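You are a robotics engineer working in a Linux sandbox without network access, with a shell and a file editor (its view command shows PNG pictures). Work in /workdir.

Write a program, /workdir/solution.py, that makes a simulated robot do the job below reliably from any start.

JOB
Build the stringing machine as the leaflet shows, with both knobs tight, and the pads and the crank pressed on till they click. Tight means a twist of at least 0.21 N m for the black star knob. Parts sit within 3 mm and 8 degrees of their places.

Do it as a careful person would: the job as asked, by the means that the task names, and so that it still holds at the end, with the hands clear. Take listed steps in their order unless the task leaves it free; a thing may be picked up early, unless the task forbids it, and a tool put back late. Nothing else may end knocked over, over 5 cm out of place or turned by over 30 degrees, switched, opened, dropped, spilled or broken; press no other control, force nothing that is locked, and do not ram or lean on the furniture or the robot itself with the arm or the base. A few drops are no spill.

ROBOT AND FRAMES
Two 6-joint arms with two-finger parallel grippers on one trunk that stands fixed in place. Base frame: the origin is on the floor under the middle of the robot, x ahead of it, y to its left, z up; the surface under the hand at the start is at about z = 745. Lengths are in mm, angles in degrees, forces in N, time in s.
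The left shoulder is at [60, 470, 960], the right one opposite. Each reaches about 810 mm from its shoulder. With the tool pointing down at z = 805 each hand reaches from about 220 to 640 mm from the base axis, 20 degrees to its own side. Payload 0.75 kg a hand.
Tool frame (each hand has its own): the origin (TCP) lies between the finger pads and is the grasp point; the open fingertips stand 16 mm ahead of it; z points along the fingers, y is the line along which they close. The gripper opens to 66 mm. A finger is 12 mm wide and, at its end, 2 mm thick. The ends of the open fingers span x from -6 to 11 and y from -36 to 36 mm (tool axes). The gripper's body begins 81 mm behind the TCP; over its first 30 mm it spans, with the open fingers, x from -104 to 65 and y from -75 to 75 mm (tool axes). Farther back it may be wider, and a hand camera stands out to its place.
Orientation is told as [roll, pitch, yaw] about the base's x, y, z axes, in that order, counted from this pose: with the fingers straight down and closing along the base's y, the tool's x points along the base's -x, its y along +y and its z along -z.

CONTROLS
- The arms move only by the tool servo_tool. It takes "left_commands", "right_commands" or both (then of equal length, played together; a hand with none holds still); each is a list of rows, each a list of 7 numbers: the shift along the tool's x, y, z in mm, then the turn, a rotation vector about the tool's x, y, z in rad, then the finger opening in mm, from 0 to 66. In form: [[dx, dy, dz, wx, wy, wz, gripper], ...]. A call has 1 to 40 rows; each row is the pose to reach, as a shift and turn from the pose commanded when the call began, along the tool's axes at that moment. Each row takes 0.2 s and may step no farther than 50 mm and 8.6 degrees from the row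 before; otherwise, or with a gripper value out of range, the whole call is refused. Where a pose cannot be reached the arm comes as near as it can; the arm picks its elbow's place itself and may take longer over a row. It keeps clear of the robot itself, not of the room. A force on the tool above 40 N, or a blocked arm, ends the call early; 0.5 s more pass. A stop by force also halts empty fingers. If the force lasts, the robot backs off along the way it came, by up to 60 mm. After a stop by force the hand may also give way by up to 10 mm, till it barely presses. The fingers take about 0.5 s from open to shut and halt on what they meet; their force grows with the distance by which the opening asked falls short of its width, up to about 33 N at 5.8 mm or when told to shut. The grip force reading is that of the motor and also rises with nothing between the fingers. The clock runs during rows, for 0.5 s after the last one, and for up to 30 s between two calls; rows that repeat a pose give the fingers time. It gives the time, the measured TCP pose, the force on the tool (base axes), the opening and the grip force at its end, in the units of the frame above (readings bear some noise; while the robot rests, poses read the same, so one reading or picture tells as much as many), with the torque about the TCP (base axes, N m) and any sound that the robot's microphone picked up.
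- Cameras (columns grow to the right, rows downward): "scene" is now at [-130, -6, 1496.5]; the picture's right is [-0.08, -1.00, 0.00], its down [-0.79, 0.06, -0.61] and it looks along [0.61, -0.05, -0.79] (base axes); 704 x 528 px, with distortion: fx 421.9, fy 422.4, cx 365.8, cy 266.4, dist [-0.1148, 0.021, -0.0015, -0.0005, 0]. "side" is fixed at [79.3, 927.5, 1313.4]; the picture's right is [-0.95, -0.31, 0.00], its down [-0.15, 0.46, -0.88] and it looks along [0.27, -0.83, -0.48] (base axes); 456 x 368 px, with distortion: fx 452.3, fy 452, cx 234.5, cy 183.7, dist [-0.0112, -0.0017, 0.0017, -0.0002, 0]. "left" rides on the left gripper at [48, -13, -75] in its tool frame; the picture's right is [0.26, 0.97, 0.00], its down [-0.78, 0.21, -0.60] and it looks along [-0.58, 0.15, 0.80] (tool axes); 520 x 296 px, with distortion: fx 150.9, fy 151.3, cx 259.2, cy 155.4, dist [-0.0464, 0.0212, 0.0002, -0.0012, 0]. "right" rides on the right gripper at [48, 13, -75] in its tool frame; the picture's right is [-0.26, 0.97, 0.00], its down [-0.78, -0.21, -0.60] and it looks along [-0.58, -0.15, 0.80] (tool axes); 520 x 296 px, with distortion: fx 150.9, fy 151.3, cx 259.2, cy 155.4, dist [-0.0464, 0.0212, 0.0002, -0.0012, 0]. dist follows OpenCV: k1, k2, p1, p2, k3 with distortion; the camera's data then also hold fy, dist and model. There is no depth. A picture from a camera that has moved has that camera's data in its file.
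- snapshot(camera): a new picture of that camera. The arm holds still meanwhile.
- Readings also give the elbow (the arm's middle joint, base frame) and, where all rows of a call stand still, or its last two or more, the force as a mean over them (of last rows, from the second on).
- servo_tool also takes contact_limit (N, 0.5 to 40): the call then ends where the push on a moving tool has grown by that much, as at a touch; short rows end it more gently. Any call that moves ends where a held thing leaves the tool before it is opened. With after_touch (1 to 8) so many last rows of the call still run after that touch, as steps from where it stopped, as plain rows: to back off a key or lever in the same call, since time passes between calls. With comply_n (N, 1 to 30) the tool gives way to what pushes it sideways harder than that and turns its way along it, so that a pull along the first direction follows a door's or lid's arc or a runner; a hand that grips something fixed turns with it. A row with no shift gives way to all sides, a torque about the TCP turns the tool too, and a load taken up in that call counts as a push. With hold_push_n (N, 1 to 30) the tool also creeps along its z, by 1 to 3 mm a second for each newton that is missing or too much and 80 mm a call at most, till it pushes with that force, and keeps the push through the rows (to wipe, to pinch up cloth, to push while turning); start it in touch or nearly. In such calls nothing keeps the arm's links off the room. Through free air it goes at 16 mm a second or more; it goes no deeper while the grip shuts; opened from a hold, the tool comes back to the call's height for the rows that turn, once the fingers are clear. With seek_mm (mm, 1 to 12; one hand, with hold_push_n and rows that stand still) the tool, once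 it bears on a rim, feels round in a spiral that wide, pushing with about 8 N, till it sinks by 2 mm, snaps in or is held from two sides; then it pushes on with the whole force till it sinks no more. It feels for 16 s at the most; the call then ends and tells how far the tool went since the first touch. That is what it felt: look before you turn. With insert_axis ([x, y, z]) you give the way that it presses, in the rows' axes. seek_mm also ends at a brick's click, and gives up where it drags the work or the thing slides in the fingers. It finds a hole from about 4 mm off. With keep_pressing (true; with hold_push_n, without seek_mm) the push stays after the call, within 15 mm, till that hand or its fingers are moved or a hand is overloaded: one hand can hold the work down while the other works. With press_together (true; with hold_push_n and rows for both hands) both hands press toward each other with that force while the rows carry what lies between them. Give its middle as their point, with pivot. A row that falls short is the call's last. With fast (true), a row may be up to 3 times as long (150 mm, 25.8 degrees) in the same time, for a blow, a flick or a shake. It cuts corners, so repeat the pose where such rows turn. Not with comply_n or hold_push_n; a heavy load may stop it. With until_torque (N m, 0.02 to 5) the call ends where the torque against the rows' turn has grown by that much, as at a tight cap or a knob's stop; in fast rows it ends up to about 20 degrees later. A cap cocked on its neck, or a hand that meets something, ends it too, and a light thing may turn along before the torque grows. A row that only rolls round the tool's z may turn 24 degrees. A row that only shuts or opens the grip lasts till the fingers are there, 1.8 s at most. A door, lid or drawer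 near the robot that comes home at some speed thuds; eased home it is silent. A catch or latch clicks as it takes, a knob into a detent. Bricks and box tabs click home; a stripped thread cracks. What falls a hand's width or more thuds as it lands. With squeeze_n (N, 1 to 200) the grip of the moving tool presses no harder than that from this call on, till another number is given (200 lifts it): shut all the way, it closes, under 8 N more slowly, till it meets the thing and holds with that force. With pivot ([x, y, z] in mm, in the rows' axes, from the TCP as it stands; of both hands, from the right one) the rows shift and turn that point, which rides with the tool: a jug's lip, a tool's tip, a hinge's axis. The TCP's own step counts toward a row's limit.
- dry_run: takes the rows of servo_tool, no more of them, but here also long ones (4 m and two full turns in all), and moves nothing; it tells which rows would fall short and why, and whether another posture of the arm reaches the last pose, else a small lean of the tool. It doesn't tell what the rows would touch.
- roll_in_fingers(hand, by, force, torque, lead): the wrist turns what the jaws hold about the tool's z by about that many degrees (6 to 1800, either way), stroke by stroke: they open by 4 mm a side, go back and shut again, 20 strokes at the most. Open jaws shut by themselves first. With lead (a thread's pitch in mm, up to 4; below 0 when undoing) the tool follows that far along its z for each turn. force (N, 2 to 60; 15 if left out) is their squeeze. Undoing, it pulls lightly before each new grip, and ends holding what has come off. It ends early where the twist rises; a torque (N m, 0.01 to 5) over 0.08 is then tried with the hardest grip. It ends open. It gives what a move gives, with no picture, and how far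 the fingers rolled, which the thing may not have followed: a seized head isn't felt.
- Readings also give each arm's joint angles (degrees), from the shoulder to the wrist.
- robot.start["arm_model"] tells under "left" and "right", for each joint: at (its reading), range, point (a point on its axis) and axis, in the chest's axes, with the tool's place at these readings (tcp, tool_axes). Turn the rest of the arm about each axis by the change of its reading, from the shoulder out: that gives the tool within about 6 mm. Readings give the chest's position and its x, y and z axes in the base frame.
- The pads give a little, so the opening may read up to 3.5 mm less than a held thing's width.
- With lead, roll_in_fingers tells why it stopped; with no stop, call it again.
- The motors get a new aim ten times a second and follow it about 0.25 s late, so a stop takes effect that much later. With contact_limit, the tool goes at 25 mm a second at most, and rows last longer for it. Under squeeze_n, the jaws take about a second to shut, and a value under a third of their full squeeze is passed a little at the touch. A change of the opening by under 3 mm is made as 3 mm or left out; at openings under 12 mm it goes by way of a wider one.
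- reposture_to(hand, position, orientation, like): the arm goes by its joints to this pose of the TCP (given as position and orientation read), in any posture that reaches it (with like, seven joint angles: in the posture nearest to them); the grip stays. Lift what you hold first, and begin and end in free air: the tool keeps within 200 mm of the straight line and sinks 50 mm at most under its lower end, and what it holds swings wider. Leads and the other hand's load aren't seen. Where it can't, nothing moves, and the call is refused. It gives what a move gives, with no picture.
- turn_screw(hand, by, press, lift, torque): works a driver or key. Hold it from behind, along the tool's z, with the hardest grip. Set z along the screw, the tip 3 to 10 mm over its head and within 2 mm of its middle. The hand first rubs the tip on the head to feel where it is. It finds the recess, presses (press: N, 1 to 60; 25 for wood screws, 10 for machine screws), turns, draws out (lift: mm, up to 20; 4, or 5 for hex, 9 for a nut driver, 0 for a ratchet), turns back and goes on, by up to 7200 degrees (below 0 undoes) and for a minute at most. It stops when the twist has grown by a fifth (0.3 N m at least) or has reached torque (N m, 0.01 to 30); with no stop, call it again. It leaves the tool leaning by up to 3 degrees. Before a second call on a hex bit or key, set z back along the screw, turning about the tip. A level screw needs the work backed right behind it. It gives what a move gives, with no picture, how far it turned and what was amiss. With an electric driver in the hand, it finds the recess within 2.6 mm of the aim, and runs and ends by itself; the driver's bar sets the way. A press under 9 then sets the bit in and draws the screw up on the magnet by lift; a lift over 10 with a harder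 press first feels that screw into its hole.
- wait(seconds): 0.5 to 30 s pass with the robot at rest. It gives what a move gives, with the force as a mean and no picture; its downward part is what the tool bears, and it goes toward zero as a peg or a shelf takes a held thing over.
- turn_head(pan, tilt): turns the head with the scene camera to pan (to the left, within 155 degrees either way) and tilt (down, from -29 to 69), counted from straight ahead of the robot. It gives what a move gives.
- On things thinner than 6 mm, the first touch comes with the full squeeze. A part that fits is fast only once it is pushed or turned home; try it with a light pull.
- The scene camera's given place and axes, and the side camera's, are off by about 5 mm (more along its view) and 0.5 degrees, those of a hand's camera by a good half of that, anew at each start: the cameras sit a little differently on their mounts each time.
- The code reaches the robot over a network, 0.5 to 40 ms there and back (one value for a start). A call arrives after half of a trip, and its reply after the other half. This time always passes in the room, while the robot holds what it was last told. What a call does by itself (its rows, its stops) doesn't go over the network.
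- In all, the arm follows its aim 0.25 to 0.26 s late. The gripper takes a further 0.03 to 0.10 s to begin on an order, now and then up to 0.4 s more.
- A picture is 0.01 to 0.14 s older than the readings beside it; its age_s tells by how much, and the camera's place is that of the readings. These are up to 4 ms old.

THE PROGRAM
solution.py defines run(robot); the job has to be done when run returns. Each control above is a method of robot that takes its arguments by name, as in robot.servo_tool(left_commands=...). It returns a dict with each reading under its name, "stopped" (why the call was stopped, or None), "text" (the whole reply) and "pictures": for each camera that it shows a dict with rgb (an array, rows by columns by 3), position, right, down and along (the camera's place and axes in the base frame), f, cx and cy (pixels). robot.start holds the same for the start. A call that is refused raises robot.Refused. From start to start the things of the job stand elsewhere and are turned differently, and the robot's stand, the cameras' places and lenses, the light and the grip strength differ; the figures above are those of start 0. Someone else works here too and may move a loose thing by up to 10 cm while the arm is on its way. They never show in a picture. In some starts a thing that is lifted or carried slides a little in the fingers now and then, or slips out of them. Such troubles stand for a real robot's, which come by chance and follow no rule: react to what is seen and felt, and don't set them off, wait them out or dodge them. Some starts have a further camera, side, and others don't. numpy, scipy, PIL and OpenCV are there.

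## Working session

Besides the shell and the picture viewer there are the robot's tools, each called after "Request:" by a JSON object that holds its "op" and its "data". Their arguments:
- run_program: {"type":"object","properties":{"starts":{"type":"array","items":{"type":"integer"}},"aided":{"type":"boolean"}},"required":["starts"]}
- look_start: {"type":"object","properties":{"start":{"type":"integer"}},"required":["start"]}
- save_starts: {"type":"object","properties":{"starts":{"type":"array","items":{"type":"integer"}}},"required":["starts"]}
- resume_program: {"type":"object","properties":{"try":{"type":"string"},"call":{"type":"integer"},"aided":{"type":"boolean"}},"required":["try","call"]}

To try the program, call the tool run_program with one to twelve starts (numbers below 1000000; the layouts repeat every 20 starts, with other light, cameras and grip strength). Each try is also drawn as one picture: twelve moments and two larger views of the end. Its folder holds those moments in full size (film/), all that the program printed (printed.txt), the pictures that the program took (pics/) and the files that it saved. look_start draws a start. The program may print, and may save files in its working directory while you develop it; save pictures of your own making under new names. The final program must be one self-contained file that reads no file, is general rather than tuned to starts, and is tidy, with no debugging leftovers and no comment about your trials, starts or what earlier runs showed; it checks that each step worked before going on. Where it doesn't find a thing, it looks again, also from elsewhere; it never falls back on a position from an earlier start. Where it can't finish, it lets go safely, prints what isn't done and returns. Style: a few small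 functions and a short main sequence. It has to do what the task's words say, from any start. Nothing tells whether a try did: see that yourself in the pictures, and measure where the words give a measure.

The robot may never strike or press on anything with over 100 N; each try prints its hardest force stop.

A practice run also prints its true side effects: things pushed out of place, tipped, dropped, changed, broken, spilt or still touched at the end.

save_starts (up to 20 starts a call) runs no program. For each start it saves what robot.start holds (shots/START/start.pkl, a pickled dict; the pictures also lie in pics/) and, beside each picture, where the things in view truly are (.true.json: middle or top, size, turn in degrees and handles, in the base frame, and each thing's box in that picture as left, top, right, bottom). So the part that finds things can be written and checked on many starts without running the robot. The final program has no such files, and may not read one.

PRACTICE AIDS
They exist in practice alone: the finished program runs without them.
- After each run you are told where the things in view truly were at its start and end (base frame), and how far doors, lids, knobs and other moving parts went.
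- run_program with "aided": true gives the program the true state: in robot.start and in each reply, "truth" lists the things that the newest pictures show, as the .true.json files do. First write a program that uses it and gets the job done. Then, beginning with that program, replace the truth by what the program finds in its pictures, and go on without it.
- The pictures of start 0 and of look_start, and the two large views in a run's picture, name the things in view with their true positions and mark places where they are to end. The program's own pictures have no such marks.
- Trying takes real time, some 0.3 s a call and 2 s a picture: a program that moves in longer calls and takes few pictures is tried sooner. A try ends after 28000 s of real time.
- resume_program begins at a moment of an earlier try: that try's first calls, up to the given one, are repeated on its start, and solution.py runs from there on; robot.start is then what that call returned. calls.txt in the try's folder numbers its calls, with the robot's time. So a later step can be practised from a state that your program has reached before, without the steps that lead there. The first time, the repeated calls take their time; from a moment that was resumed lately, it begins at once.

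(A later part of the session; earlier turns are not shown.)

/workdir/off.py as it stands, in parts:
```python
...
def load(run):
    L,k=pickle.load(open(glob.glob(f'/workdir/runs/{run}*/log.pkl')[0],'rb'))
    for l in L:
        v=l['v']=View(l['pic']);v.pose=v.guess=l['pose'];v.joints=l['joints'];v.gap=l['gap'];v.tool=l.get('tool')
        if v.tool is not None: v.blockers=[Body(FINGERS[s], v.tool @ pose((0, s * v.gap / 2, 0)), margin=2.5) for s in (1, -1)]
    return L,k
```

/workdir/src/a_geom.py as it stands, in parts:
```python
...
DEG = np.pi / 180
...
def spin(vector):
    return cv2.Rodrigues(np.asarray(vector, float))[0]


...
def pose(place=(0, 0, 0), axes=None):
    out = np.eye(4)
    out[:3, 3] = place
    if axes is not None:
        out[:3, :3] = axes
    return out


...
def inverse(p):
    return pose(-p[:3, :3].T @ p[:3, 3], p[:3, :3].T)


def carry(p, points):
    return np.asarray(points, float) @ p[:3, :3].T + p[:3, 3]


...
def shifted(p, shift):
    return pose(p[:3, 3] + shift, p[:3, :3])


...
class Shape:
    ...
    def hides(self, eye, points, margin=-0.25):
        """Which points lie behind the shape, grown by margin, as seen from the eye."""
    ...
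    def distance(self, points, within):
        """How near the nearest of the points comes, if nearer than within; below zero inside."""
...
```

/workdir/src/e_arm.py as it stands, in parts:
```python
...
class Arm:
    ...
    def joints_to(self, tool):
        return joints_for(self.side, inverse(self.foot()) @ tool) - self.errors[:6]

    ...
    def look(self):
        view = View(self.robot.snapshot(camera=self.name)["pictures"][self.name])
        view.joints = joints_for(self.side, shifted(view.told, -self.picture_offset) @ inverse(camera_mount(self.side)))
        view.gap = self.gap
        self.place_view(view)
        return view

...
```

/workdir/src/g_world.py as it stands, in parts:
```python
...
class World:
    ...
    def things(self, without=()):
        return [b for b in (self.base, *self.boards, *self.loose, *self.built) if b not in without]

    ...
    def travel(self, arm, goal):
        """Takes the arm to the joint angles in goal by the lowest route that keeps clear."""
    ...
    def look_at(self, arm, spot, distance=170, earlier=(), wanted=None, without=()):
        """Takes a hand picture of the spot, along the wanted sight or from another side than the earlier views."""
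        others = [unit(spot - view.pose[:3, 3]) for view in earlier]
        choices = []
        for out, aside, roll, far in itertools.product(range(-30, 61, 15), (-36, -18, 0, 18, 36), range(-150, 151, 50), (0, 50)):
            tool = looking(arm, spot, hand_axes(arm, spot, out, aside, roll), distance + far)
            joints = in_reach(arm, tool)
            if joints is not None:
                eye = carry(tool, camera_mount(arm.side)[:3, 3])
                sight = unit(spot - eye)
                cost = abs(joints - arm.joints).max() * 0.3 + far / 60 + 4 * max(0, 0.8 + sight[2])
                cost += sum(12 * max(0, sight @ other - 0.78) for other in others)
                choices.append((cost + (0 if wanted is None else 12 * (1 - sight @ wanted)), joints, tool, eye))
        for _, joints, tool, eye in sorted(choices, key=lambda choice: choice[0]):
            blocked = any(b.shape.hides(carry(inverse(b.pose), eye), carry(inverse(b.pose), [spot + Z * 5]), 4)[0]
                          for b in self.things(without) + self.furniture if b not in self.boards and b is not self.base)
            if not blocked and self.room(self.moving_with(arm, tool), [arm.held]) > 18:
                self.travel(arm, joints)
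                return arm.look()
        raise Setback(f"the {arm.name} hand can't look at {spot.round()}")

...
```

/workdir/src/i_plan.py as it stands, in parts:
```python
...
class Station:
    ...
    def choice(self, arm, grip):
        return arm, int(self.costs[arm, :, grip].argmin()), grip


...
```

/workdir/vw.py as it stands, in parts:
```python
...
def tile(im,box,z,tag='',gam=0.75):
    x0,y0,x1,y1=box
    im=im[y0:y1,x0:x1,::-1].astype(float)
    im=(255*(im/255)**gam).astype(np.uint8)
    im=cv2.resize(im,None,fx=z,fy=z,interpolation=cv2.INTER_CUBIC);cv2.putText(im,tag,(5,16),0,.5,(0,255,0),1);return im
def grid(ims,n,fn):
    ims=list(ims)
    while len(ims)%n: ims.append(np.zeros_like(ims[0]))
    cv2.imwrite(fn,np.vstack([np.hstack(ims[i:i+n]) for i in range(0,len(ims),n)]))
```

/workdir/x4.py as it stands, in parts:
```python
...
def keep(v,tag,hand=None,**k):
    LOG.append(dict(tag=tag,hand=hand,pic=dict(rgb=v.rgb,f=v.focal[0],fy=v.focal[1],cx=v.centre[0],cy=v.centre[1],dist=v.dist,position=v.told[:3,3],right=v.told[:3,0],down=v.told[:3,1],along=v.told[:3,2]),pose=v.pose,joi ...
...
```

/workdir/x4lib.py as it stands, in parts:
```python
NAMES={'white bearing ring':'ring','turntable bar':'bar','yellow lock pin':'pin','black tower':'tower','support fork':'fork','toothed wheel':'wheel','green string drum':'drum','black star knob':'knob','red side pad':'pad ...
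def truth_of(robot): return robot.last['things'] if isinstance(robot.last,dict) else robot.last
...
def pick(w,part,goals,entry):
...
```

```bash
cd /workdir && cat xlib.py x4lib.py x4run.py x3.py off.py vw.py lib.py mk.sh
```

```text
import pickle,time
np.set_printoptions(precision=2,suppress=True,linewidth=170)
LOG=[]
def keep(v,tag,hand=None,**k):
    LOG.append(dict(tag=tag,hand=hand,pic=dict(rgb=v.rgb,f=v.focal[0],fy=v.focal[1],cx=v.centre[0],cy=v.centre[1],dist=v.dist,position=v.told[:3,3],right=v.told[:3,0],down=v.told[:3,1],along=v.told[:3,2]),pose=v.pose,joints=getattr(v,'joints',None),gap=getattr(v,'gap',None),tool=getattr(v,'tool',None),**k))
def dump(**k): pickle.dump((LOG,k),open('log.pkl','wb'))
def extra(r): return [l for l in r['text'].split('\n') if not l.startswith(('t:','left','right','chest','head'))] or ''
class Spy:
    def __init__(s,r): s.r=r;s.start=r.start;s.Refused=r.Refused;s.truth={};s.last=None;s.take(r.start)
    def take(s,rep):
        s.last=rep.get('truth',s.last)
    def __getattr__(s,n):
        f=getattr(s.r,n)
        def g(**k):
            rep=f(**k);s.take(rep);return rep
        return g
NAMES={'white bearing ring':'ring','turntable bar':'bar','yellow lock pin':'pin','black tower':'tower','support fork':'fork','toothed wheel':'wheel','green string drum':'drum','black star knob':'knob','red side pad':'pad','winding crank':'crank'}
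def truth_of(robot): return robot.last['things'] if isinstance(robot.last,dict) else robot.last
def resting(part,loose=False):
    part.guess=part.pose;part.sure=sureness([6,6,3 if loose else .4],[6 if loose else .3]*2+[8])
def seed(w,robot):
    T={}
    for pan in (0,-20,20):
        w.scene(pan)
        for t in truth_of(robot): T[t['name'],tuple(t['centre'])]=t
    w.off=(w.arms[0].errors[6:9]+w.arms[1].errors[6:9])/2*[1,1,0];out=[]
    for t in T.values():
        if t['name'] in NAMES:
            k=KINDS[NAMES[t['name']]];R=spin(Z*t['yaw']*DEG);mid=(k.shape.corners.min(0)+k.shape.corners.max(0))/2
            if t['tilt']>45: R=R@spin(X*90*DEG)
            out.append(Part(k,pose(t['centre']+w.off-R@mid,R)))
    return out
def save_state(w,fn): pickle.dump(dict(base=w.base.pose,boards=[b.pose for b in w.boards],errors=[a.errors for a in w.arms],offs=[a.picture_offset for a in w.arms],loose=[(p.kind.name,p.pose) for p in w.loose],built=[(p.kind.name,p.pose) for p in w.built],fur=[b.pose for b in w.furniture],off=w.off),open(fn,'wb'))
def load_state(robot,fn):
    d=pickle.load(open(fn,'rb'));robot.start=dict(robot.start);robot.start['pictures']={h:{'position':[0,0,0]} for h in ('left','right')};w=World(robot)
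    w.base=Body(BASE,d['base']);w.boards=[Body(BOARDS[s],p) for s,p in zip((1,-1),d['boards'])];w.furniture=[Body(s,p) for s,p in zip((PLATE,LEAFLET),d['fur'])];w.off=d['off']
    for a,e,o in zip(w.arms,d['errors'],d['offs']): a.errors=e;a.picture_offset=o
    w.loose=[Part(KINDS[n],p) for n,p in d['loose']];w.built=[Part(KINDS[n],p) for n,p in d['built']];return w
def rep(tag,a,goal=None):
    r=a.reply;T=a.tool();g='' if goal is None else gap_between(T,goal)*[1,1,1,57.3,57.3,57.3]
    print(' ',tag,'t%.0f'%r['t'],g,'F',a.reading('contact_force'),'M',a.reading('ft_torque'),'gap',a.gap,extra(r))
def pick(w,part,goals,entry):
    a=w.arms[0 if part.pose[1,3]>w.base.pose[1,3] else 1];spot=carry(part.pose,part.shape.middle);big=part.shape.radius>60
    V=[]
    for k in range(2): V.append(w.look_at(a,spot,230 if big else 165,V,without=[part]));keep(V[-1],'look '+part.kind.name,a.name)
    resting(part);fit(V,[part],[],(6,4,2.5,1.5),still=True)
    src=Station(w,part,part.pose@part.kind.likes,60,True);dst=Station(w,part,goals,entry+30,False);t=time.time();cost,legs=best_chain(src,dst,[])
    _,_,ia,g=legs[0];ix=src.choice(ia,g);a=w.arms[ia];tool=src.tools[ix[1:]];width=part.kind.widths[g];part.pose=src.poses[ix[1]];resting(part)
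    print(part.kind.name,a.name,'cost %.1f lean %.0f open %.0f agree %.2f %.1fs'%(cost,np.degrees(np.arccos(-tool[2,2])),src.openings[ix],np.divide(*agreement(V,[part])),time.time()-t),part.pose[:3,3]-w.off)
    a.opening=src.openings[ix];w.travel(a,a.joints_to(shifted(tool,Z*60)));v=a.look();keep(v,'hover',a.name);p0=part.pose
    fit([v]+V*(a is w.arms[0 if part.pose[1,3]>w.base.pose[1,3] else 1]),[part],[],(2.5,1.5),still=True);tool=part.pose@part.kind.grips[g]
    top=carry(part.pose,part.shape.corners)[:,2].max();up=np.clip(top-tool[2,3]+22,10,30)
    a.slide_to(shifted(tool,Z*up));m=a.settle(shifted(tool,Z*up),1.3);a.slide_to(tool,.25);rep('down %.1f'%m,a,tool)
    a.fingers_to(0);rep('shut',a,tool)
    off=gap_between(inverse(a.tool())@part.pose,inverse(part.kind.grips[g]));a.in_hand=nudged(inverse(part.kind.grips[g]),off*[1,0,1,0,1,0]);a.held=part;a.load=6.5*(part.kind.name=='bar')
    a.slide_to(shifted(tool,Z*50));rep('lift',a,shifted(tool,Z*50))
    return a,dst.poses[dst.choice(ia,g)[1]],width
def sight(w,a,goal):
    part=a.held;v=a.look();keep(v,'held '+part.kind.name,a.name);part.pose=v.tool@a.in_hand
    v.sure=sureness(.7,.15);fit([v],[w.base,*w.boards,*w.built],[Body(part.shape,part.pose,margin=3)],(2.5,1.5));tool=v.pose@inverse(a.mount())
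    R=np.kron(np.eye(2),tool[:3,:3]);part.pose=part.guess=tool@a.in_hand;part.sure=R@sureness([2,.8,2],[.7,3,.7])@R.T
    fit([v],[part],[],(4,2.5,1.5),still=True);new=inverse(tool)@part.pose
    print('  in hand moved',gap_between(new,a.in_hand)*[1,1,1,57.3,57.3,57.3],'agree %.2f'%np.divide(*agreement([v],[part])),'view',gap_between(tool,v.tool)*[1,1,1,57.3,57.3,57.3]);LOG[-1]['held']=part.pose;LOG[-1]['pose']=v.pose
    a.in_hand=new;part.sure=None
    return v.tool@inverse(tool)@goal@inverse(new)
def above(w,a,goal,entry):
    w.travel(a,a.joints_to(shifted(goal@inverse(a.in_hand),Z*(entry+28))));tool=sight(w,a,goal)
    a.slide_to(shifted(tool,Z*(entry+12)));m=a.settle(shifted(tool,Z*(entry+6)),.9);rep('settled %.1f'%m,a,tool);return tool
def seek(a,force,mm=4,rows=3):
    return a.send([a.aim]*rows,hold_push_n=force,seek_mm=mm,insert_axis=(a.tool()[:3,:3].T@-Z).tolist())
def release(w,a,goal,width,entry):
    part=a.held;a.fingers_to(min(66,width+9));a.held=None;a.load=0;rep('open',a);a.slide_to(shifted(a.tool(),Z*(entry+35)));a.opening=66;a.jump_to(a.joints)
    w.loose.remove(part);w.built.append(part);part.pose=goal;check(w,a,part,goal)
def check(w,a,part,goal):
    V=[]
    for k in range(2):
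        V.append(w.look_at(a,carry(goal,part.shape.middle*[1,1,1.5]),230 if part.shape.radius>60 else 165,V,without=[part]));v=V[-1];v.sure=sureness(.7,.15);fit([v],w.things([part])[:3]+w.built[:-1],[part],(2.5,1.5));keep(v,'after '+part.kind.name,a.name)
    part.guess=part.pose=goal;part.sure=sureness([1,1,4],[2,2,4]);fit(V,[part],w.things([part]),(5,3,2,1.5),still=True);part.sure=None
    print('  ended',gap_between(part.pose,goal)*[1,1,1,57.3,57.3,57.3],'agree %.2f'%np.divide(*agreement(V,[part],w.things([part]))),[(t['name'][-6:],t['centre'],t['tilt']) for t in truth_of(w.robot) if NAMES.get(t['name'])==part.kind.name])
def nearest(w,name,goal): return min((p for p in w.loose if p.kind.name==name),key=lambda p:np.linalg.norm(p.pose[:3,3]-goal[:3,3]))
def slip_on(w,name,goal,entry):
    part=nearest(w,name,goal);a,goal,width=pick(w,part,goal@part.kind.likes,entry);tool=above(w,a,goal,entry)
    a.slide_to(shifted(tool,Z*(entry-9)),.15);rep('probe',a,tool)
    if gap_between(a.tool(),tool)[2]>entry-4:
        seek(a,6);rep('seek',a,tool)
    if gap_between(a.tool(),tool)[2]>2 :
        a.slide_to(shifted(a.tool(),-Z*(gap_between(a.tool(),tool)[2]+2)),.2);rep('seat',a,tool)
    release(w,a,goal,width,entry);return part
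def run(robot):
    robot=Spy(robot);w=World(robot);w.get_bearings();w.loose=seed(w,robot);save_state(w,'s0.pkl');B=w.base.pose
    try:
        slip_on(w,'ring',B@flat(0,0,DECK),36)
        bar=slip_on(w,'bar',B@flat(0,0,DECK+12),24)
        slip_on(w,'pin',B@flat(60,0,DECK+3.7),22)
        for x in (-150,150): slip_on(w,'tower',B@flat(x,0,DECK+26),68)
        for x in (-150,150): slip_on(w,'fork',B@flat(x,0,DECK+71,np.pi*(x>0)),23)
        for a in w.arms: w.park(a)
        save_state(w,'s1.pkl')
    finally: dump(base=B)

import pickle,time
np.set_printoptions(precision=2,suppress=True,linewidth=170)
LOG=[]
def keep(v,tag,hand=None,**k):
    LOG.append(dict(tag=tag,hand=hand,pic=dict(rgb=v.rgb,f=v.focal[0],fy=v.focal[1],cx=v.centre[0],cy=v.centre[1],dist=v.dist,position=v.told[:3,3],right=v.told[:3,0],down=v.told[:3,1],along=v.told[:3,2]),pose=v.pose,joints=getattr(v,'joints',None),gap=getattr(v,'gap',None),tool=getattr(v,'tool',None),**k))
def dump(**k): pickle.dump((LOG,k),open('log.pkl','wb'))
def extra(r): return [l for l in r['text'].split('\n') if not l.startswith(('t:','left','right','chest','head'))] or ''
class Spy:
    def __init__(s,r): s.r=r;s.start=r.start;s.Refused=r.Refused;s.truth={};s.last=None;s.take(r.start)
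    def take(s,rep):
        s.last=rep.get('truth',s.last)
    def __getattr__(s,n):
        f=getattr(s.r,n)
        def g(**k):
            rep=f(**k);s.take(rep);return rep
        return g
def run(robot):
    robot=Spy(robot);w=World(robot);t0=time.time()
    V=w.get_bearings()
    for v in V: keep(v,'cal','left' if v.joints is not None and any(v is x for x in V[:0]) else None)
    for l,v in zip(LOG,V): l['hand']='left' if np.linalg.norm(gap_between(w.arms[0].tool(v.joints),v.tool)[:3])<20 else 'right'
    print('cal %.0fs'%(time.time()-t0),len(V),'rest',np.sqrt(np.mean([gap_between(v.pose,v.guess)**2 for v in V],0))*[1,1,1,57,57,57],'agree',np.array([np.divide(*agreement([v],[w.base,*w.boards])) for v in V]).min())
    for a in w.arms: print(a.errors[:6]/DEG,a.errors[6:9],a.errors[9:12]/DEG,a.errors[12:15],a.errors[15:]/DEG)
    T={}
    for pan in (0,-20,20):
        v=w.scene(pan);keep(v,'scene',truth=robot.last)
        for t in (robot.last['things'] if isinstance(robot.last,dict) else robot.last): T[t['name'],tuple(t['centre'])]=t
    off=(w.arms[0].errors[6:9]+w.arms[1].errors[6:9])/2*[1,1,0]
    T=[t for t in T.values() if t['centre'][1]>-650]
    w.loose=[Body(Shape([np.array(list(itertools.product((-.5,.5),repeat=3)))*t['size']],spacing=8),flat(*(t['centre']+off),t['yaw']*DEG)) for t in T]
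    for a in w.arms:
        for t,b in zip(T,w.loose):
            if (t['centre'][1]>120)!=(a.side>0): continue
            E=[]
            for k in range(2):
                try: E.append(w.look_at(a,t['centre']+off,240 if 'bar' in t['name'] else 190 if 'fork' in t['name'] else 165,E,without=[b]));keep(E[-1],t['name'],a.name,truth=robot.last,target=t)
                except Setback as e: print(t['name'],e)
        w.park(a)
    dump(base=w.base.pose,boards=[b.pose for b in w.boards],errors=[a.errors for a in w.arms],T=T,off=off);print('all %.0fs'%(time.time()-t0))
from lib import *
from vw import *
def draw(view,bodies,z=2,box=None,gam=.75,blockers=(),tag=''):
    im=(255*(view.rgb[:,:,::-1]/255.)**gam).astype(np.uint8)
    x0,y0,x1,y1=box or (0,0,im.shape[1],im.shape[0])
    im=cv2.resize(im[y0:y1,x0:x1],None,fx=z,fy=z,interpolation=cv2.INTER_CUBIC)
    if bodies:
      E=Edges(view,bodies,blockers)
      if len(E.at):
        E.search(1.5);tr=E.misfit(E.points(),1.2)[1]
        for k,u in enumerate(E.at):
            c=(0,255,0) if tr[k]>.15 else (255,0,255)
            x,y=np.round((u-[x0,y0]+.5)*z-.5).astype(int)
            if 0<=x<im.shape[1] and 0<=y<im.shape[0]: im[y:y+1+(z>2),x:x+1+(z>2)]=c
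    cv2.putText(im,tag,(4,14),0,.5,(255,255,0))
    return im
def around(v,pt,r=60):
    h,w=v.rgb.shape[:2];u=v.pixels(np.array([pt]))[0].astype(int);x=np.clip(u[0]-r,0,w-2*r);y=np.clip(u[1]-r,0,h-2*r);return (x,y,x+2*r,y+2*r)
class FakeArm(Arm):
    def __init__(s,name,errors=None):
        s.name=name;s.side=1 if name=='left' else -1;s.errors=np.zeros(18) if errors is None else errors;s.guess=np.zeros(18);s.sure=np.diag(ERROR_SPREADS**-2);s.gap=66
def load(run):
    L,k=pickle.load(open(glob.glob(f'/workdir/runs/{run}*/log.pkl')[0],'rb'))
    for l in L:
        v=l['v']=View(l['pic']);v.pose=v.guess=l['pose'];v.joints=l['joints'];v.gap=l['gap'];v.tool=l.get('tool')
        if v.tool is not None: v.blockers=[Body(FINGERS[s], v.tool @ pose((0, s * v.gap / 2, 0)), margin=2.5) for s in (1, -1)]
    return L,k
import cv2,pickle,numpy as np
def tile(im,box,z,tag='',gam=0.75):
    x0,y0,x1,y1=box
    im=im[y0:y1,x0:x1,::-1].astype(float)
    im=(255*(im/255)**gam).astype(np.uint8)
    im=cv2.resize(im,None,fx=z,fy=z,interpolation=cv2.INTER_CUBIC);cv2.putText(im,tag,(5,16),0,.5,(0,255,0),1);return im
def grid(ims,n,fn):
    ims=list(ims)
    while len(ims)%n: ims.append(np.zeros_like(ims[0]))
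    cv2.imwrite(fn,np.vstack([np.hstack(ims[i:i+n]) for i in range(0,len(ims),n)]))
import glob,os
for _f in sorted(glob.glob('/workdir/src/*.py')): exec(compile(open(_f).read(),_f,'exec'))
import pickle,time
np.set_printoptions(precision=2,suppress=True,linewidth=170)
#!/bin/bash
# mk.sh extra.py : solution.py = src/*.py + extra
cat src/*.py > solution.py; [ -n "$1" ] && cat "$1" >> solution.py; python3 -c "import ast;ast.parse(open('solution.py').read())"
```

View /workdir/start0/pics/000_scene.png

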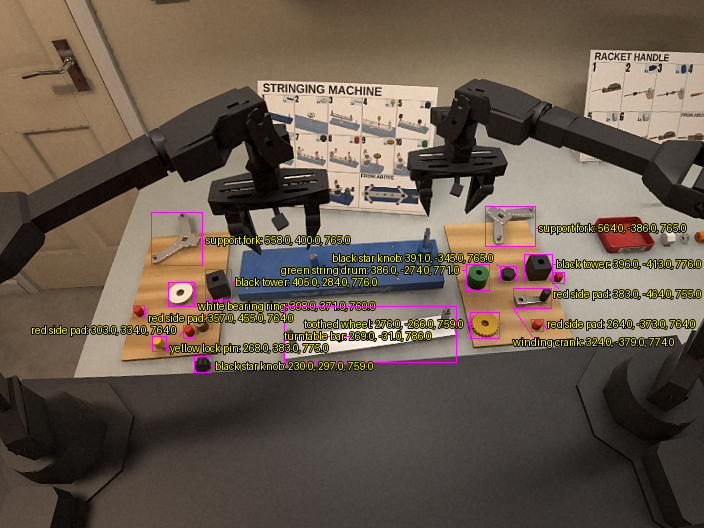

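```bash
cd /workdir && cat runs/010*/printed.txt; ls runs/010*/ runs/010*/film; cat shots/0/pics/*scene*.true.json | head -c 3500
```

```text
ring left cost 0.7 lean 0 open 66 agree 0.73 0.0s [403.34 370.95 754.54]
  down 1.1 t178 [-0.48 -0.11 -0.24 -0.11  0.02 -0.13] F [2.1, -1.5, 3.6] M [0.12, 0.14, 0.03] gap 65.9 
  shut t179 [-0.71  0.39 -0.76  0.02  0.06 -0.43] F [0.9, -0.1, 3.9] M [-0.02, 0.02, -0.03] gap 0.0 
  lift t181 [-1.24  0.36 -1.12  0.11  0.55  0.2 ] F [-1.5, 1.8, -7.6] M [-0.09, -0.12, -0.07] gap 0.0 
  in hand moved [-0.13 -0.03  0.04  0.01  1.37 -0.  ] agree 0.07 view [ 0.89 -0.46  0.72  0.01 -0.14  0.01]
  settled 0.8 t198 [ 0.51 -0.55 41.82 -0.03  0.03  0.1 ] F [2.5, -1.2, 3.5] M [0.14, 0.03, -0.12] gap 0.0 
  probe t200 [ 0.27 -0.61 38.23 -0.24 -0.19  0.16] F [3.0, -3.1, 17.5] M [0.4, 0.36, -0.01] gap 0.0 
  seek t217 [-0.08  0.47 38.09  0.11  0.01 -0.06] F [-11.2, 15.5, 11.5] M [-0.1, 0.06, -0.02] gap 0.0 ['the left tool went since the first touch: [-0.5, 1.2, -0.1]']
  seat t219 [-0.41 -3.49 38.34 -0.48 -0.27  1.17] F [-2.2, 1.5, -0.2] M [-0.11, 0.01, 0.09] gap 0.0 ['stops so far: 1, the hardest at 43 N', 'stopped in row 9 (left hand): the force on the tool passed its limit at 43 N (the readings are from after the stop); the commanded pose is now the measured one']
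  open t220  F [-1.0, 0.9, 0.2] M [0.0, -0.09, 0.05] gap 63.4 ['stops so far: 1, the hardest at 43 N']
  ended [-0.19  0.47 -2.58 -0.34 -0.2   0.05] agree 0.10 [('g ring', [339.0, 399.0, 760.0], 0)]
bar left cost 0.9 lean 10 open 66 agree 0.77 0.0s [274.59 -32.06 744.99]
  down 0.7 t280 [ 0.09 -0.76  1.12 -0.16 -0.06 -0.08] F [0.7, -1.5, 3.1] M [0.15, -0.02, 0.05] gap 63.4 ['stops so far: 1, the hardest at 43 N']
  shut t281 [-0.21 -0.16  0.21 -0.05 -0.06 -0.08] F [3.1, -7.7, 5.7] M [0.48, 0.12, 0.17] gap 47.7 ['stops so far: 1, the hardest at 43 N']
  lift t283 [ 1.62 -2.75  1.13 -0.42 -0.5  -0.4 ] F [4.0, -5.4, -13.6] M [-0.14, -0.06, -0.07] gap 47.7 ['stops so far: 1, the hardest at 43 N']
  in hand moved [ 0.38  0.55  0.06 -0.02 -0.47 -0.06] agree 0.76 view [ 0.49 -0.01  0.09 -0.03 -0.03  0.09]
  settled 1.0 t298 [-0.26  0.79 29.15 -0.01  0.13 -0.08] F [4.5, -4.8, -4.0] M [0.16, 0.05, -0.01] gap 47.7 ['stops so far: 1, the hardest at 43 N']
  probe t300 [ 0.35  0.4  20.5  -0.5   0.02 -0.07] F [-0.6, 0.8, -3.2] M [0.14, 0.11, 0.03] gap 47.7 ['stops so far: 1, the hardest at 43 N']
  seek t309 [ 0.85  0.69 -3.25 -0.44  0.35 -0.08] F [-0.5, 0.1, 1.5] M [-0.14, -0.3, -0.01] gap 47.7 ['the left tool went since the first touch: [0.0, 0.2, -2.3]', 'stops so far: 1, the hardest at 43 N', 'stopped in row 3 (left hand): it sank and bears again, or is held from two sides; the commanded pose is now the measured one']
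  open t310  F [0.1, -1.7, -0.8] M [-0.03, -0.1, 0.01] gap 56.6 ['stops so far: 1, the hardest at 43 N']
  ended [ 0.71 -0.47 -2.24 -2.91 -0.34  0.12] agree 0.75 [('le bar', [437.0, 76.0, 828.0], 3)]
pin left cost 2.5 lean 10 open 38 agree 0.65 0.1s [273.02 383.01 753.78]
  down 0.4 t343 [ 0.26 -0.12 -0.05  0.04 -0.28 -0.1 ] F [1.8, -2.3, 3.2] M [0.11, 0.09, 0.01] gap 37.8 ['stops so far: 1, the hardest at 43 N']
  shut t344 [-0.04 -0.02 -0.46  0.09 -0.19 -0.1 ] F [1.9, -1.0, 5.5] M [0.1, 0.1, -0.07] gap 18.2 ['stops so far: 1, the hardest at 43 N']
  lift t347 [-0.44  0.84  0.36 -0.38  0.1  -0.03] F [-1.7, 0.2, -7.2] M [-0.01, -0.16, -0.12] gap 18.2 ['stops so far: 1, the hardest at 43 N']
  in hand moved [0.2  0.24 0.14 0.15 0.85 0.02] agree 0.53 view [ 1.38 -0.18  0.7  -0.11  0.05  0.03]
  settled 0.5 t372 [-0.06 -0.4  28.47  0.2  -0.14 -0.09] F [-3.9, 6.1, 1.5] M [-0.04, -0.16, 0.08] gap 18.2 ['stops so far: 1, the hardest at 43 N']
  probe t374 [ 0.58 -0.64 20.42 -0.12 -0.13 -0.22] F [7.0, -6.6, 10.9] M [0.28, 0.21, 0.06] gap 18.2 ['stops so far: 1, the hardest at 43 N']
  seek t378 [ 0.31  0.52 -0.36 -0.5  -0.17 -0.12] F [-1.4, 2.2, 1.9] M [-0.14, -0.14, -0.05] gap 18.2 ['the left tool went since the first touch: [-0.3, 1.1, -20.4]', 'stops so far: 1, the hardest at 43 N', 'stopped in row 3 (left hand): it sank and bears again, or is held from two sides; the commanded pose is now the measured one']
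  open t379  F [-8.9, 10.4, -0.4] M [-0.09, -0.09, 0.01] gap 29.4 ['stops so far: 1, the hardest at 43 N']
  ended [-0.11  0.49 -0.64 -1.38 -0.51 -0.24] agree 0.68 [('ck pin', [436.0, 16.0, 804.0], 3)]
tower left cost 0.4 lean 0 open 58 agree 0.74 0.0s [409.81 283.53 754.  ]
  down 0.5 t415 [ 0.02 -1.21  0.13 -0.34 -0.24 -0.06] F [2.0, -0.1, 3.9] M [0.11, 0.12, -0.05] gap 57.9 ['stops so far: 1, the hardest at 43 N']
  shut t416 [-0.93 -0.67 -0.29 -0.11  0.03 -0.06] F [2.3, -1.1, 5.4] M [0.05, 0.14, 0.02] gap 39.0 ['stops so far: 1, the hardest at 43 N']
  lift t418 [-3.12 -0.32 -2.59  0.05  0.52 -0.11] F [-0.8, 0.5, -7.3] M [0.0, -0.15, 0.02] gap 39.0 ['stops so far: 1, the hardest at 43 N']
  in hand moved [ 1.01  0.41  0.6   0.1  -0.01 -0.45] agree 0.72 view [ 0.84 -0.58 -0.14 -0.05 -0.08 -0.13]
  settled 0.3 t435 [ 0.28 -0.14 74.18 -0.1  -0.11  0.01] F [2.7, -0.8, 3.5] M [0.17, 0.09, -0.11] gap 39.0 ['stops so far: 1, the hardest at 43 N']
  probe t437 [-0.6   0.21 58.44 -0.05 -0.03  0.25] F [2.2, -1.3, 2.6] M [0.12, 0.07, -0.08] gap 39.0 ['stops so far: 1, the hardest at 43 N']
  seat t440 [12.93  2.96  8.28 -1.23 -2.12  1.24] F [10.3, -3.1, 10.0] M [0.02, 0.41, 0.08] gap 39.0 ['stops so far: 1, the hardest at 43 N']
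  open t442  F [1.0, -0.6, 2.8] M [-0.13, -0.07, 0.03] gap 49.0 ['stops so far: 1, the hardest at 43 N']
Traceback (most recent call last):
  File "solution.py", line 1096, in run
    for x in (-150,150): slip_on(w,'tower',B@flat(x,0,DECK+26),68)
                         ~~~~~~~^^^^^^^^^^^^^^^^^^^^^^^^^^^^^^^^^^
  File "solution.py", line 1089, in slip_on
    release(w,a,goal,width,entry);return part
    ~~~~~~~^^^^^^^^^^^^^^^^^^^^^^
  File "solution.py", line 1074, in release
    w.loose.remove(part);w.built.append(part);part.pose=goal;check(w,a,part,goal)
                                                             ~~~~~^^^^^^^^^^^^^^^
  File "solution.py", line 1078, in check
    V.append(w.look_at(a,carry(goal,part.shape.middle*[1,1,1.5]),230 if part.shape.radius>60 else 165,V,without=[part]));v=V[-1];v.sure=sureness(.7,.15);fit([v],w.things([part])[:3]+w.built[:-1],[part],(2.5,1.5));keep(v,'after '+part.kind.name,a.name)
             ~~~~~~~~~^^^^^^^^^^^^^^^^^^^^^^^^^^^^^^^^^^^^^^^^^^^^^^^^^^^^^^^^^^^^^^^^^^^^^^^^^^^^^^^^^^^^^^^^^^^^^^^^^
  File "solution.py", line 838, in look_at
    raise Setback(f"the {arm.name} hand can't look at {spot.round()}")
<run_path>.Setback: the left hand can't look at [436. 212. 838.]
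runs/010_start0/:
calls.txt
film
film.png
log.pkl
pics
printed.txt
s0.pkl
solution.py

runs/010_start0/film:
00_0s.png
01_20s.png
02_43s.png
03_71s.png
04_103s.png
05_131s.png
06_147s.png
07_179s.png
08_242s.png
09_309s.png
10_366s.png
11_446s.png
{"time_s": 0.0, "things": [{"name": "white bearing ring", "centre": [398.0, 371.0, 760.0], "size": [54.0, 54.0, 12.0], "yaw": -71.0, "tilt": 0, "foot_top_z": [754.0, 766.0], "box": [168, 282, 194, 306]}, {"name": "turntable bar", "centre": [269.0, -31.0, 786.0], "size": [340.0, 48.0, 82.0], "yaw": 95.0, "tilt": 0, "foot_top_z": [745.0, 827.0], "box": [284, 306, 456, 362]}, {"name": "yellow lock pin", "centre": [268.0, 383.0, 775.0], "size": [20.0, 20.0, 42.0], "yaw": 95.0, "tilt": 0, "foot_top_z": [754.0, 796.0], "box": [152, 336, 166, 351]}, {"name": "black tower", "centre": [405.0, 284.0, 776.0], "size": [40.0, 40.0, 45.0], "yaw": 18.0, "tilt": 0, "foot_top_z": [754.0, 799.0], "box": [205, 269, 231, 300]}, {"name": "support fork", "centre": [558.0, 400.0, 765.0], "size": [90.0, 162.0, 22.0], "yaw": 74.0, "tilt": 0, "foot_top_z": [754.0, 776.0], "box": [151, 212, 202, 265]}, {"name": "black tower", "centre": [396.0, -413.0, 776.0], "size": [40.0, 40.0, 45.0], "yaw": 90.0, "tilt": 0, "foot_top_z": [754.0, 799.0], "box": [524, 254, 552, 281]}, {"name": "support fork", "centre": [564.0, -386.0, 765.0], "size": [90.0, 162.0, 22.0], "yaw": -140.0, "tilt": 0, "foot_top_z": [754.0, 776.0], "box": [485, 206, 535, 246]}, {"name": "toothed wheel", "centre": [276.0, -266.0, 759.0], "size": [56.0, 56.0, 10.0], "yaw": 161.0, "tilt": 0, "foot_top_z": [754.0, 764.0], "box": [470, 312, 499, 338]}, {"name": "green string drum", "centre": [386.0, -274.0, 771.0], "size": [44.0, 44.0, 34.0], "yaw": 90.0, "tilt": 0, "foot_top_z": [754.0, 788.0], "box":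 [466, 264, 489, 290]}, {"name": "black star knob", "centre": [230.0, 297.0, 759.0], "size": [32.0, 28.0, 22.0], "yaw": 100.0, "tilt": 90, "foot_top_z": [745.0, 773.0], "box": [194, 356, 211, 372]}, {"name": "red side pad", "centre": [303.0, 334.0, 764.0], "size": [18.0, 18.0, 20.0], "yaw": 141.0, "tilt": 0, "foot_top_z": [754.0, 774.0], "box": [183, 325, 195, 338]}, {"name": "red side pad", "centre": [357.0, 455.0, 764.0], "size": [18.0, 18.0, 20.0], "yaw": 106.0, "tilt": 0, "foot_top_z": [754.0, 774.0], "box": [133, 305, 144, 317]}, {"name": "black star knob", "centre": [391.0, -345.0, 765.0], "size": [32.0, 28.0, 22.0], "yaw": 90.0, "tilt": 0, "foot_top_z": [754.0, 776.0], "box": [500, 266, 516, 281]}, {"name": "red side pad", "centre": [383.0, -464.0, 755.0], "size": [18.0, 18.0, 20.0], "yaw": -12.0, "tilt": 0, "foot_top_z": [745.0, 765.0], "box": [553, 272, 564, 283]}, {"name": "red side pad", "centre": [264.0, -373.0, 764.0], "size": [18.0, 18.0, 20.0], "yaw": -9.0, "tilt": 0, "foot_top_z": [754.0, 774.0], "box": [531, 319, 543, 331]}, {"name": "winding crank", "centre": [324.0, -379.0, 774.0], "size": [71.0, 22.0, 40.0], "yaw": -90.0, "tilt": 0, "foot_top_z": [754.0, 794.0], "box": [513, 288, 551, 308]}]}
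```

View /workdir/runs/010_start0/film/11_446s.png

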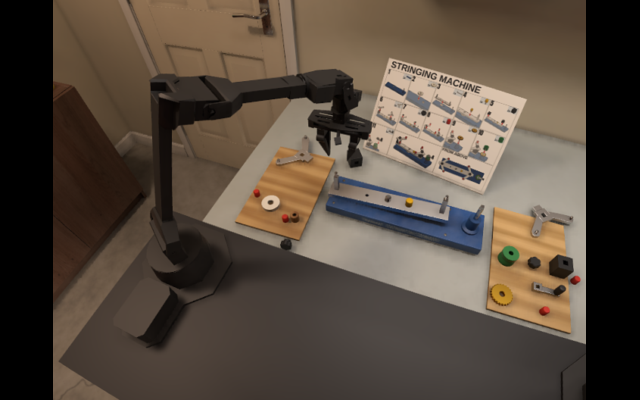

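```bash
cd /workdir && tail -22 runs/010*/calls.txt | cut -c1-220; ls runs/010*/pics | tail -5
```

```text
172 406.8 s servo_tool
173 409.1 s servo_tool
174 409.2 s snapshot
175 410.9 s servo_tool
176 412.4 s servo_tool
177 414.6 s servo_tool
178 415.7 s servo_tool
179 417.8 s servo_tool
180 422.9 s servo_tool
181 425.8 s servo_tool
182 425.8 s snapshot
183 427.2 s servo_tool
184 428.8 s servo_tool
185 430.3 s servo_tool
186 431.8 s servo_tool
187 433.4 s servo_tool
188 434.9 s servo_tool
189 436.8 s servo_tool
190 440.5 s servo_tool
191 441.7 s servo_tool
192 445.0 s servo_tool
193 445.7 s reposture_to
205_left.png
208_left.json
208_left.png
217_left.json
217_left.png
```

```bash
cd /workdir && python3 - <<'E'
import re
s=open('src/g_world.py').read()
old=s[s.index("        for _, joints, tool, eye in sorted(choices"):s.index("            if not blocked and")]
new='''        screens = [b for b in self.things(without) + self.furniture
                   if b.shape.distance(carry(inverse(b.pose), [spot]), 12) >= 12]
        for _, joints, tool, eye in sorted(choices, key=lambda choice: choice[0]):
            blocked = any(b.shape.hides(carry(inverse(b.pose), eye), carry(inverse(b.pose), [spot]), 4)[0] for b in screens)
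'''
s=s.replace(old,new);open('src/g_world.py','w').write(s)
s=open('x4lib.py').read()
s=s.replace("""    a.opening=src.openings[ix];w.travel(a,a.joints_to(shifted(tool,Z*60)));v=a.look();keep(v,'hover',a.name);p0=part.pose
""","""    a.opening=src.openings[ix];w.travel(a,a.joints_to(shifted(tool,Z*60)));v=a.look();keep(v,'hover',a.name);p0=part.pose
    ts=[t for t in truth_of(w.robot) if NAMES.get(t['name'])==part.kind.name];t=min(ts,key=lambda t:np.linalg.norm(t['centre']+w.off-spot))
    if np.linalg.norm((t['centre']+w.off-carry(part.pose,part.shape.middle))[:2])>9:
        print('MOVED',t['centre']);R=spin(Z*t['yaw']*DEG);part.pose=pose(t['centre']+w.off-R@part.shape.middle,R);return pick(w,part,goals,entry)
""")
open('x4lib.py','w').write(s)
E
cat xlib.py x4lib.py x4run.py > x4.py; ./mk.sh x4.py
```

```text
(no output)
```

Request:
{"op": "run_program", "data": {"starts": [0], "aided": true}}

```text
start 0: the program ran to its end; ended at 694 s after 311 calls; force stops 0; side effects: none; picture: runs/011_start0/film.png
truly, at the start (base frame, mm): white bearing ring middle [398.0, 371.0, 760.0], turned -71.0 degrees; turntable bar middle [269.0, -31.0, 786.0], turned 95.0 degrees; yellow lock pin middle [268.0, 383.0, 775.0], turned 95.0 degrees; black tower middle [405.0, 284.0, 776.0], turned 18.0 degrees; support fork middle [558.0, 400.0, 765.0], turned 74.0 degrees; black tower middle [396.0, -413.0, 776.0], turned 90.0 degrees; support fork middle [564.0, -386.0, 765.0], turned -140.0 degrees; toothed wheel middle [276.0, -266.0, 759.0], turned 161.0 degrees; green string drum middle [386.0, -274.0, 771.0], turned 90.0 degrees; black star knob middle [230.0, 297.0, 759.0], turned 100.0 degrees; red side pad middle [303.0, 334.0,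 764.0], turned 141.0 degrees; red side pad middle [357.0, 455.0, 764.0], turned 106.0 degrees; black star knob middle [391.0, -345.0, 765.0], turned 90.0 degrees; red side pad middle [383.0, -464.0, 755.0], turned -12.0 degrees; red side pad middle [264.0, -373.0, 764.0], turned -9.0 degrees; winding crank middle [324.0, -379.0, 774.0], turned -90.0 degrees
truly, at the end (base frame, mm): white bearing ring middle [436.0, 74.0, 785.0], turned -107.0 degrees; turntable bar middle [437.0, 75.0, 832.0], turned 90.0 degrees; yellow lock pin middle [436.0, 15.0, 804.0], turned -91.0 degrees; black tower middle [436.0, 226.0, 828.0], turned 90.0 degrees; support fork middle [438.0, 193.0, 820.0], turned 156.0 degrees; black tower middle [437.0, -74.0, 827.0], turned 180.0 degrees; support fork middle [436.0, -66.0, 861.0], turned 90.0 degrees; toothed wheel middle [276.0, -266.0, 759.0], turned 161.0 degrees; green string drum middle [386.0, -274.0, 771.0], turned 90.0 degrees; black star knob middle [230.0, 297.0, 759.0], turned 100.0 degrees; red side pad middle [303.0, 334.0, 764.0], turned 141.0 degrees; red side pad middle [357.0, 455.0, 764.0], turned 107.0 degrees; black star knob middle [391.0, -345.0, 765.0], turned 90.0 degrees; red side pad middle [383.0, -464.0, 755.0], turned -12.0 degrees; red side pad middle [264.0, -373.0, 764.0], turned -9.0 degrees; winding crank middle [324.0, -379.0, 774.0], turned -90.0 degrees
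]
  settled 0.3 t512 [-0.03  0.06 73.63  0.15 -0.02 -0.31] F [-5.7, -7.1, 0.2] M [0.03, -0.12, 0.1] gap 39.0 
  probe t514 [ 0.51  0.89 60.17  0.33 -0.33 -0.25] F [2.8, 1.8, 2.2] M [-0.07, 0.06, -0.07] gap 39.0 
  seat t517 [ 1.86  0.88 -0.07  0.11 -0.34 -0.3 ] F [1.3, 0.7, 4.0] M [-0.1, 0.15, 0.03] gap 39.0 
  open t519  F [6.5, 8.0, 0.0] M [-0.14, 0.0, 0.02] gap 49.0 
  ended [ 1.81 -0.23 -0.92  0.16  2.17 -0.2 ] agree 0.72 [(' tower', [432.0, 225.0, 827.0], 0), (' tower', [439.0, -75.0, 827.0], 0)]
fork left cost 0.9 lean 0 open 66 agree 0.65 0.0s [560.66 392.42 754.76]
  down 0.8 t570 [-2.7  -1.66 -1.09  0.02  0.36  0.18] F [-3.7, 0.0, 4.4] M [0.07, 0.08, 0.01] gap 65.9 
  shut t571 [-2.3  -2.14 -1.18 -0.    0.25 -0.02] F [-4.1, 0.0, 4.6] M [0.1, -0.13, 0.17] gap 55.4 
  lift t573 [-2.75  1.73 -7.6   0.01  0.82 -0.24] F [-0.1, -1.1, -7.5] M [-0.01, -0.11, 0.06] gap 55.4 
  in hand moved [ 0.04  0.31 -0.59  0.05  0.26  0.12] agree 0.59 view [-0.16 -0.62 -0.99 -0.1   0.15 -0.02]
  settled 0.3 t591 [ 0.19 -0.26 29.05 -0.03 -0.1  -0.07] F [2.2, -0.2, 2.8] M [0.19, 0.02, -0.1] gap 55.4 
  probe t593 [ 0.51 -1.52 15.83 -0.09 -0.02 -0.06] F [1.4, -0.4, 4.2] M [0.08, 0.14, -0.08] gap 55.4 
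  seat t595 [ 4.76 -4.09 11.15 -0.69 -1.01  0.21] F [0.0, 0.9, 18.2] M [0.08, 0.36, 0.01] gap 55.4 
  open t596  F [0.9, -0.6, 3.4] M [0.02, 0.12, -0.07] gap 65.3 
  ended [-1.83 -0.31 -6.18 -1.3  -2.   -0.16] agree 0.26 [('t fork', [440.0, 193.0, 820.0], 89), ('t fork', [564.0, -386.0, 765.0], 0)]
fork right cost 1.2 lean 0 open 66 agree 0.48 0.0s [ 577.29 -381.08  754.3 ]
  down 0.4 t644 [ 0.39  0.5   0.22  0.   -0.06  0.08] F [1.7, -0.7, 4.0] M [-0.07, 0.09, 0.1] gap 65.9 
  shut t645 [ 0.09  0.51 -0.19 -0.05  0.02  0.08] F [-5.1, -1.7, 4.1] M [0.01, -0.13, 0.03] gap 55.4 
  lift t647 [-3.13  0.67 -6.57 -0.06  0.75  0.09] F [3.3, 0.6, -7.3] M [0.01, -0.14, 0.08] gap 55.4 
  in hand moved [-0.1   0.56  0.09 -0.62  1.14  0.4 ] agree 0.63 view [ 0.44  0.06  0.44  0.05  0.03 -0.07]
  settled 0.5 t662 [-0.02  0.05 29.57 -0.22  0.5  -0.27] F [13.5, 13.0, -0.4] M [-0.07, 0.13, 0.01] gap 55.4 
  probe t664 [ 0.81  0.08 17.92 -0.05 -0.21 -0.22] F [6.3, 6.2, 0.7] M [-0.06, 0.11, -0.04] gap 55.4 
  seat t666 [ 0.75  0.52 -1.52 -0.36 -0.3  -0.17] F [9.1, 7.7, 8.3] M [0.07, 0.25, 0.08] gap 55.4 
  open t668  F [4.1, 2.4, 3.9] M [-0.08, 0.09, 0.08] gap 65.3 
  ended [0.5  1.53 1.02 2.87 0.91 0.38] agree 0.57 [('t fork', [438.0, 193.0, 820.0], 90), ('t fork', [436.0, -66.0, 861.0], 0)]
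```

```bash
cd /workdir && cat runs/011*/printed.txt | cut -c1-200 | head -48; cat > t4.py <<'E'
from off import *
L,k=load('011')
ims=[]
for l in L:
    if l['tag'] in('held fork','after fork','held tower','after tower'):
        ims.append(tile(l['v'].rgb,(130,20,390,296),2,l['tag']))
grid(ims,4,'v/a.png')
E
python3 t4.py
```

```text
ring left cost 0.7 lean 0 open 66 agree 0.78 0.0s [403.05 371.01 754.67]
  down 0.6 t177 [-0.8  -0.86 -0.31  0.06 -0.12  0.07] F [-0.3, -0.2, 3.6] M [0.04, 0.17, 0.15] gap 65.9 
  shut t178 [ 0.01 -1.   -0.71  0.03 -0.34 -0.32] F [3.9, -2.5, 5.6] M [0.13, 0.28, 0.08] gap 52.8 
  lift t180 [ 0.65  0.32 -0.35 -0.06 -0.38 -0.15] F [0.5, -0.1, -7.5] M [-0.06, -0.12, 0.04] gap 52.8 
  in hand moved [-0.72  0.31  0.52  0.41 -0.87 -0.  ] agree 0.70 view [-0.15 -0.96  2.15 -0.09 -0.1  -0.26]
  settled 0.8 t198 [ 0.16 -0.69 42.6   0.12 -0.1  -0.  ] F [3.5, -2.1, 3.7] M [0.16, 0.03, -0.13] gap 52.8 
  probe t200 [-1.08  0.06 28.59  0.29  0.16  0.09] F [2.4, -1.7, 3.5] M [0.23, 0.07, -0.06] gap 52.8 
  seat t202 [-1.02  0.02  2.36  0.34  0.26  0.27] F [2.5, -1.3, 8.2] M [0.02, 0.21, -0.08] gap 52.8 
  open t203  F [5.3, -2.4, 8.7] M [0.02, 0.3, -0.1] gap 62.4 
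  ended [ 0.41 -0.19  0.39 -0.03 -2.41  0.07] agree 0.82 [('g ring', [436.0, 74.0, 785.0], 0)]
bar left cost 1.9 lean 10 open 66 agree 0.78 0.0s [274.66 -32.27 744.61]
  down 0.8 t264 [ 0.21 -1.1   0.82 -0.08 -0.2   0.03] F [1.1, -2.6, 2.9] M [0.15, 0.0, 0.05] gap 65.6 
  shut t265 [-0.06 -0.91 -0.26 -0.09 -0.11 -0.08] F [3.5, -8.1, 6.6] M [0.34, 0.21, 0.14] gap 48.0 
  lift t267 [ 0.09 -2.27 -0.43 -0.25 -0.25 -0.24] F [1.2, -0.9, -12.9] M [-0.19, 0.0, -0.07] gap 48.0 
  in hand moved [ 0.14  0.46 -0.33  0.18 -0.3   0.1 ] agree 0.77 view [ 0.58 -0.01  0.17 -0.06 -0.04  0.1 ]
  settled 1.5 t283 [ 1.4   0.01 30.66 -0.15 -0.08 -0.12] F [2.5, -2.9, -3.0] M [0.15, 0.0, -0.01] gap 48.0 
  probe t285 [ 2.42 -1.19 24.75 -0.44 -0.38 -0.01] F [4.2, -2.4, 8.9] M [0.44, 0.34, -0.02] gap 48.0 
  seek t290 [ 0.11  0.95  0.72 -1.98 -1.31  0.28] F [-1.9, 1.9, 0.8] M [0.09, 0.08, -0.01] gap 48.0 ['the left tool went since the first touch: [-1.9, 2.0, -24.3]', 'stopped in row 3 (left hand): it s
  open t291  F [-2.6, 2.6, 0.3] M [-0.06, -0.13, 0.02] gap 57.0 
  ended [ 1.37 -0.68 -0.12 -0.37 -0.78  0.37] agree 0.76 [('le bar', [437.0, 74.0, 832.0], 0)]
pin left cost 2.5 lean 10 open 38 agree 0.65 0.1s [272.8  383.27 753.68]
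  down 0.6 t323 [-0.31 -0.6  -0.29 -0.01 -0.21 -0.64] F [0.9, -0.1, 4.5] M [0.07, 0.05, 0.06] gap 37.8 
  shut t324 [-0.82 -0.4  -0.6   0.04 -0.13 -0.64] F [1.0, -0.4, 1.8] M [-0.08, -0.13, -0.05] gap 18.2 
  lift t327 [-0.04  0.67  0.28 -0.16  0.04 -0.11] F [-1.3, 0.5, -6.6] M [-0.03, -0.13, -0.07] gap 18.2 
  in hand moved [ 0.43  0.08 -0.34  0.13  0.91  0.02] agree 0.57 view [ 1.33 -0.27  0.64 -0.12  0.07  0.04]
  settled 1.3 t355 [ 0.69 -0.12 29.78 -0.18 -0.37  0.07] F [1.8, -3.8, 2.1] M [0.16, 0.03, 0.08] gap 18.2 
  probe t357 [ 2.02 -0.93 19.77 -0.35 -0.53 -0.03] F [0.5, 0.4, 7.4] M [0.05, 0.0, 0.1] gap 18.2 
  seek t360 [ 0.93 -0.38  5.55 -0.1  -0.19  0.11] F [-2.8, 2.7, -0.4] M [-0.06, -0.09, 0.04] gap 18.2 ['the left tool went since the first touch: [-1.0, 0.7, -14.4]', 'stopped in row 3 (left hand): it
  seat t361 [ 1.19 -0.84  5.47 -0.45 -0.48 -0.02] F [7.2, -9.1, 4.2] M [0.35, 0.35, 0.04] gap 18.2 
  open t362  F [3.3, -3.8, 0.1] M [0.06, 0.14, 0.09] gap 29.1 
  ended [ 0.04 -0.21 -0.34  0.18  0.37  0.21] agree 0.64 [('ck pin', [437.0, 15.0, 804.0], 0)]
tower left cost 1.0 lean 10 open 58 agree 0.76 0.0s [409.73 283.65 753.93]
  down 1.0 t404 [ 0.59 -0.27 -0.68 -0.07  0.03  0.14] F [0.2, -0.2, 3.5] M [0.13, 0.13, 0.01] gap 57.9 
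  shut t406 [ 0.27 -0.88 -1.3   0.02  0.04 -0.26] F [-0.6, 1.2, 4.6] M [-0.13, -0.06, 0.03] gap 39.0 
  lift t408 [-2.49 -0.94 -1.9   0.1   0.61 -0.57] F [-1.9, 0.3, -7.0] M [-0.11, -0.08, 0.0] gap 39.0 
  in hand moved [-0.33  0.18  0.6   0.06 -0.41 -0.34] agree 0.71 view [ 0.95 -0.66 -0.27 -0.08 -0.08 -0.16]
  settled 0.5 t425 [-0.26  0.05 74.69 -0.01  0.06 -0.07] F [2.4, -0.8, 3.7] M [0.04, 0.17, -0.06] gap 39.0 
  probe t428 [ 0.07  0.32 58.14  0.14  0.02 -0.01] F [0.5, 0.4, 2.5] M [-0.03, 0.15, 0.1] gap 39.0 
  seat t432 [-0.32 -0.36 -0.74  0.17  0.05 -0.27] F [0.8, -0.7, 6.0] M [-0.04, 0.14, 0.02] gap 39.0 
  open t433  F [2.7, -0.8, 3.5] M [0.06, 0.14, -0.04] gap 49.0 
  ended [-0.25 -0.91  0.83 -0.96 -2.52  0.22] agree 0.67 [(' tower', [435.0, 224.0, 827.0], 0), (' tower', [396.0, -413.0, 776.0], 0)]
tower right cost 0.5 lean 0 open 58 agree 0.69 0.0s [ 402.38 -413.99  754.19]
  down 1.2 t488 [-1.37 -0.41  0.09 -0.12  0.12 -0.07] F [0.1, -0.3, 2.8] M [0.04, 0.1, 0.04] gap 57.9 
  shut t490 [-1.37 -0.41 -0.31 -0.12  0.12 -0.07] F [1.7, 0.1, 5.0] M [-0.03, 0.15, 0.02] gap 39.0 
  lift t492 [-1.35  0.1  -0.69 -0.09  0.45 -0.15] F [-0.4, -1.4, -6.0] M [0.02, -0.12, 0.11] gap 39.0 
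  in hand moved [-1.03  0.19  1.25  0.3   0.03 -0.14] agree 0.85 view [ 0.25 -0.25  0.16 -0.01  0.02 -0.08]
  settled 0.3 t512 [-0.03  0.06 73.63  0.15 -0.02 -0.31] F [-5.7, -7.1, 0.2] M [0.03, -0.12, 0.1] gap 39.0 
  probe t514 [ 0.51  0.89 60.17  0.33 -0.33 -0.25] F [2.8, 1.8, 2.2] M [-0.07, 0.06, -0.07] gap 39.0 
```

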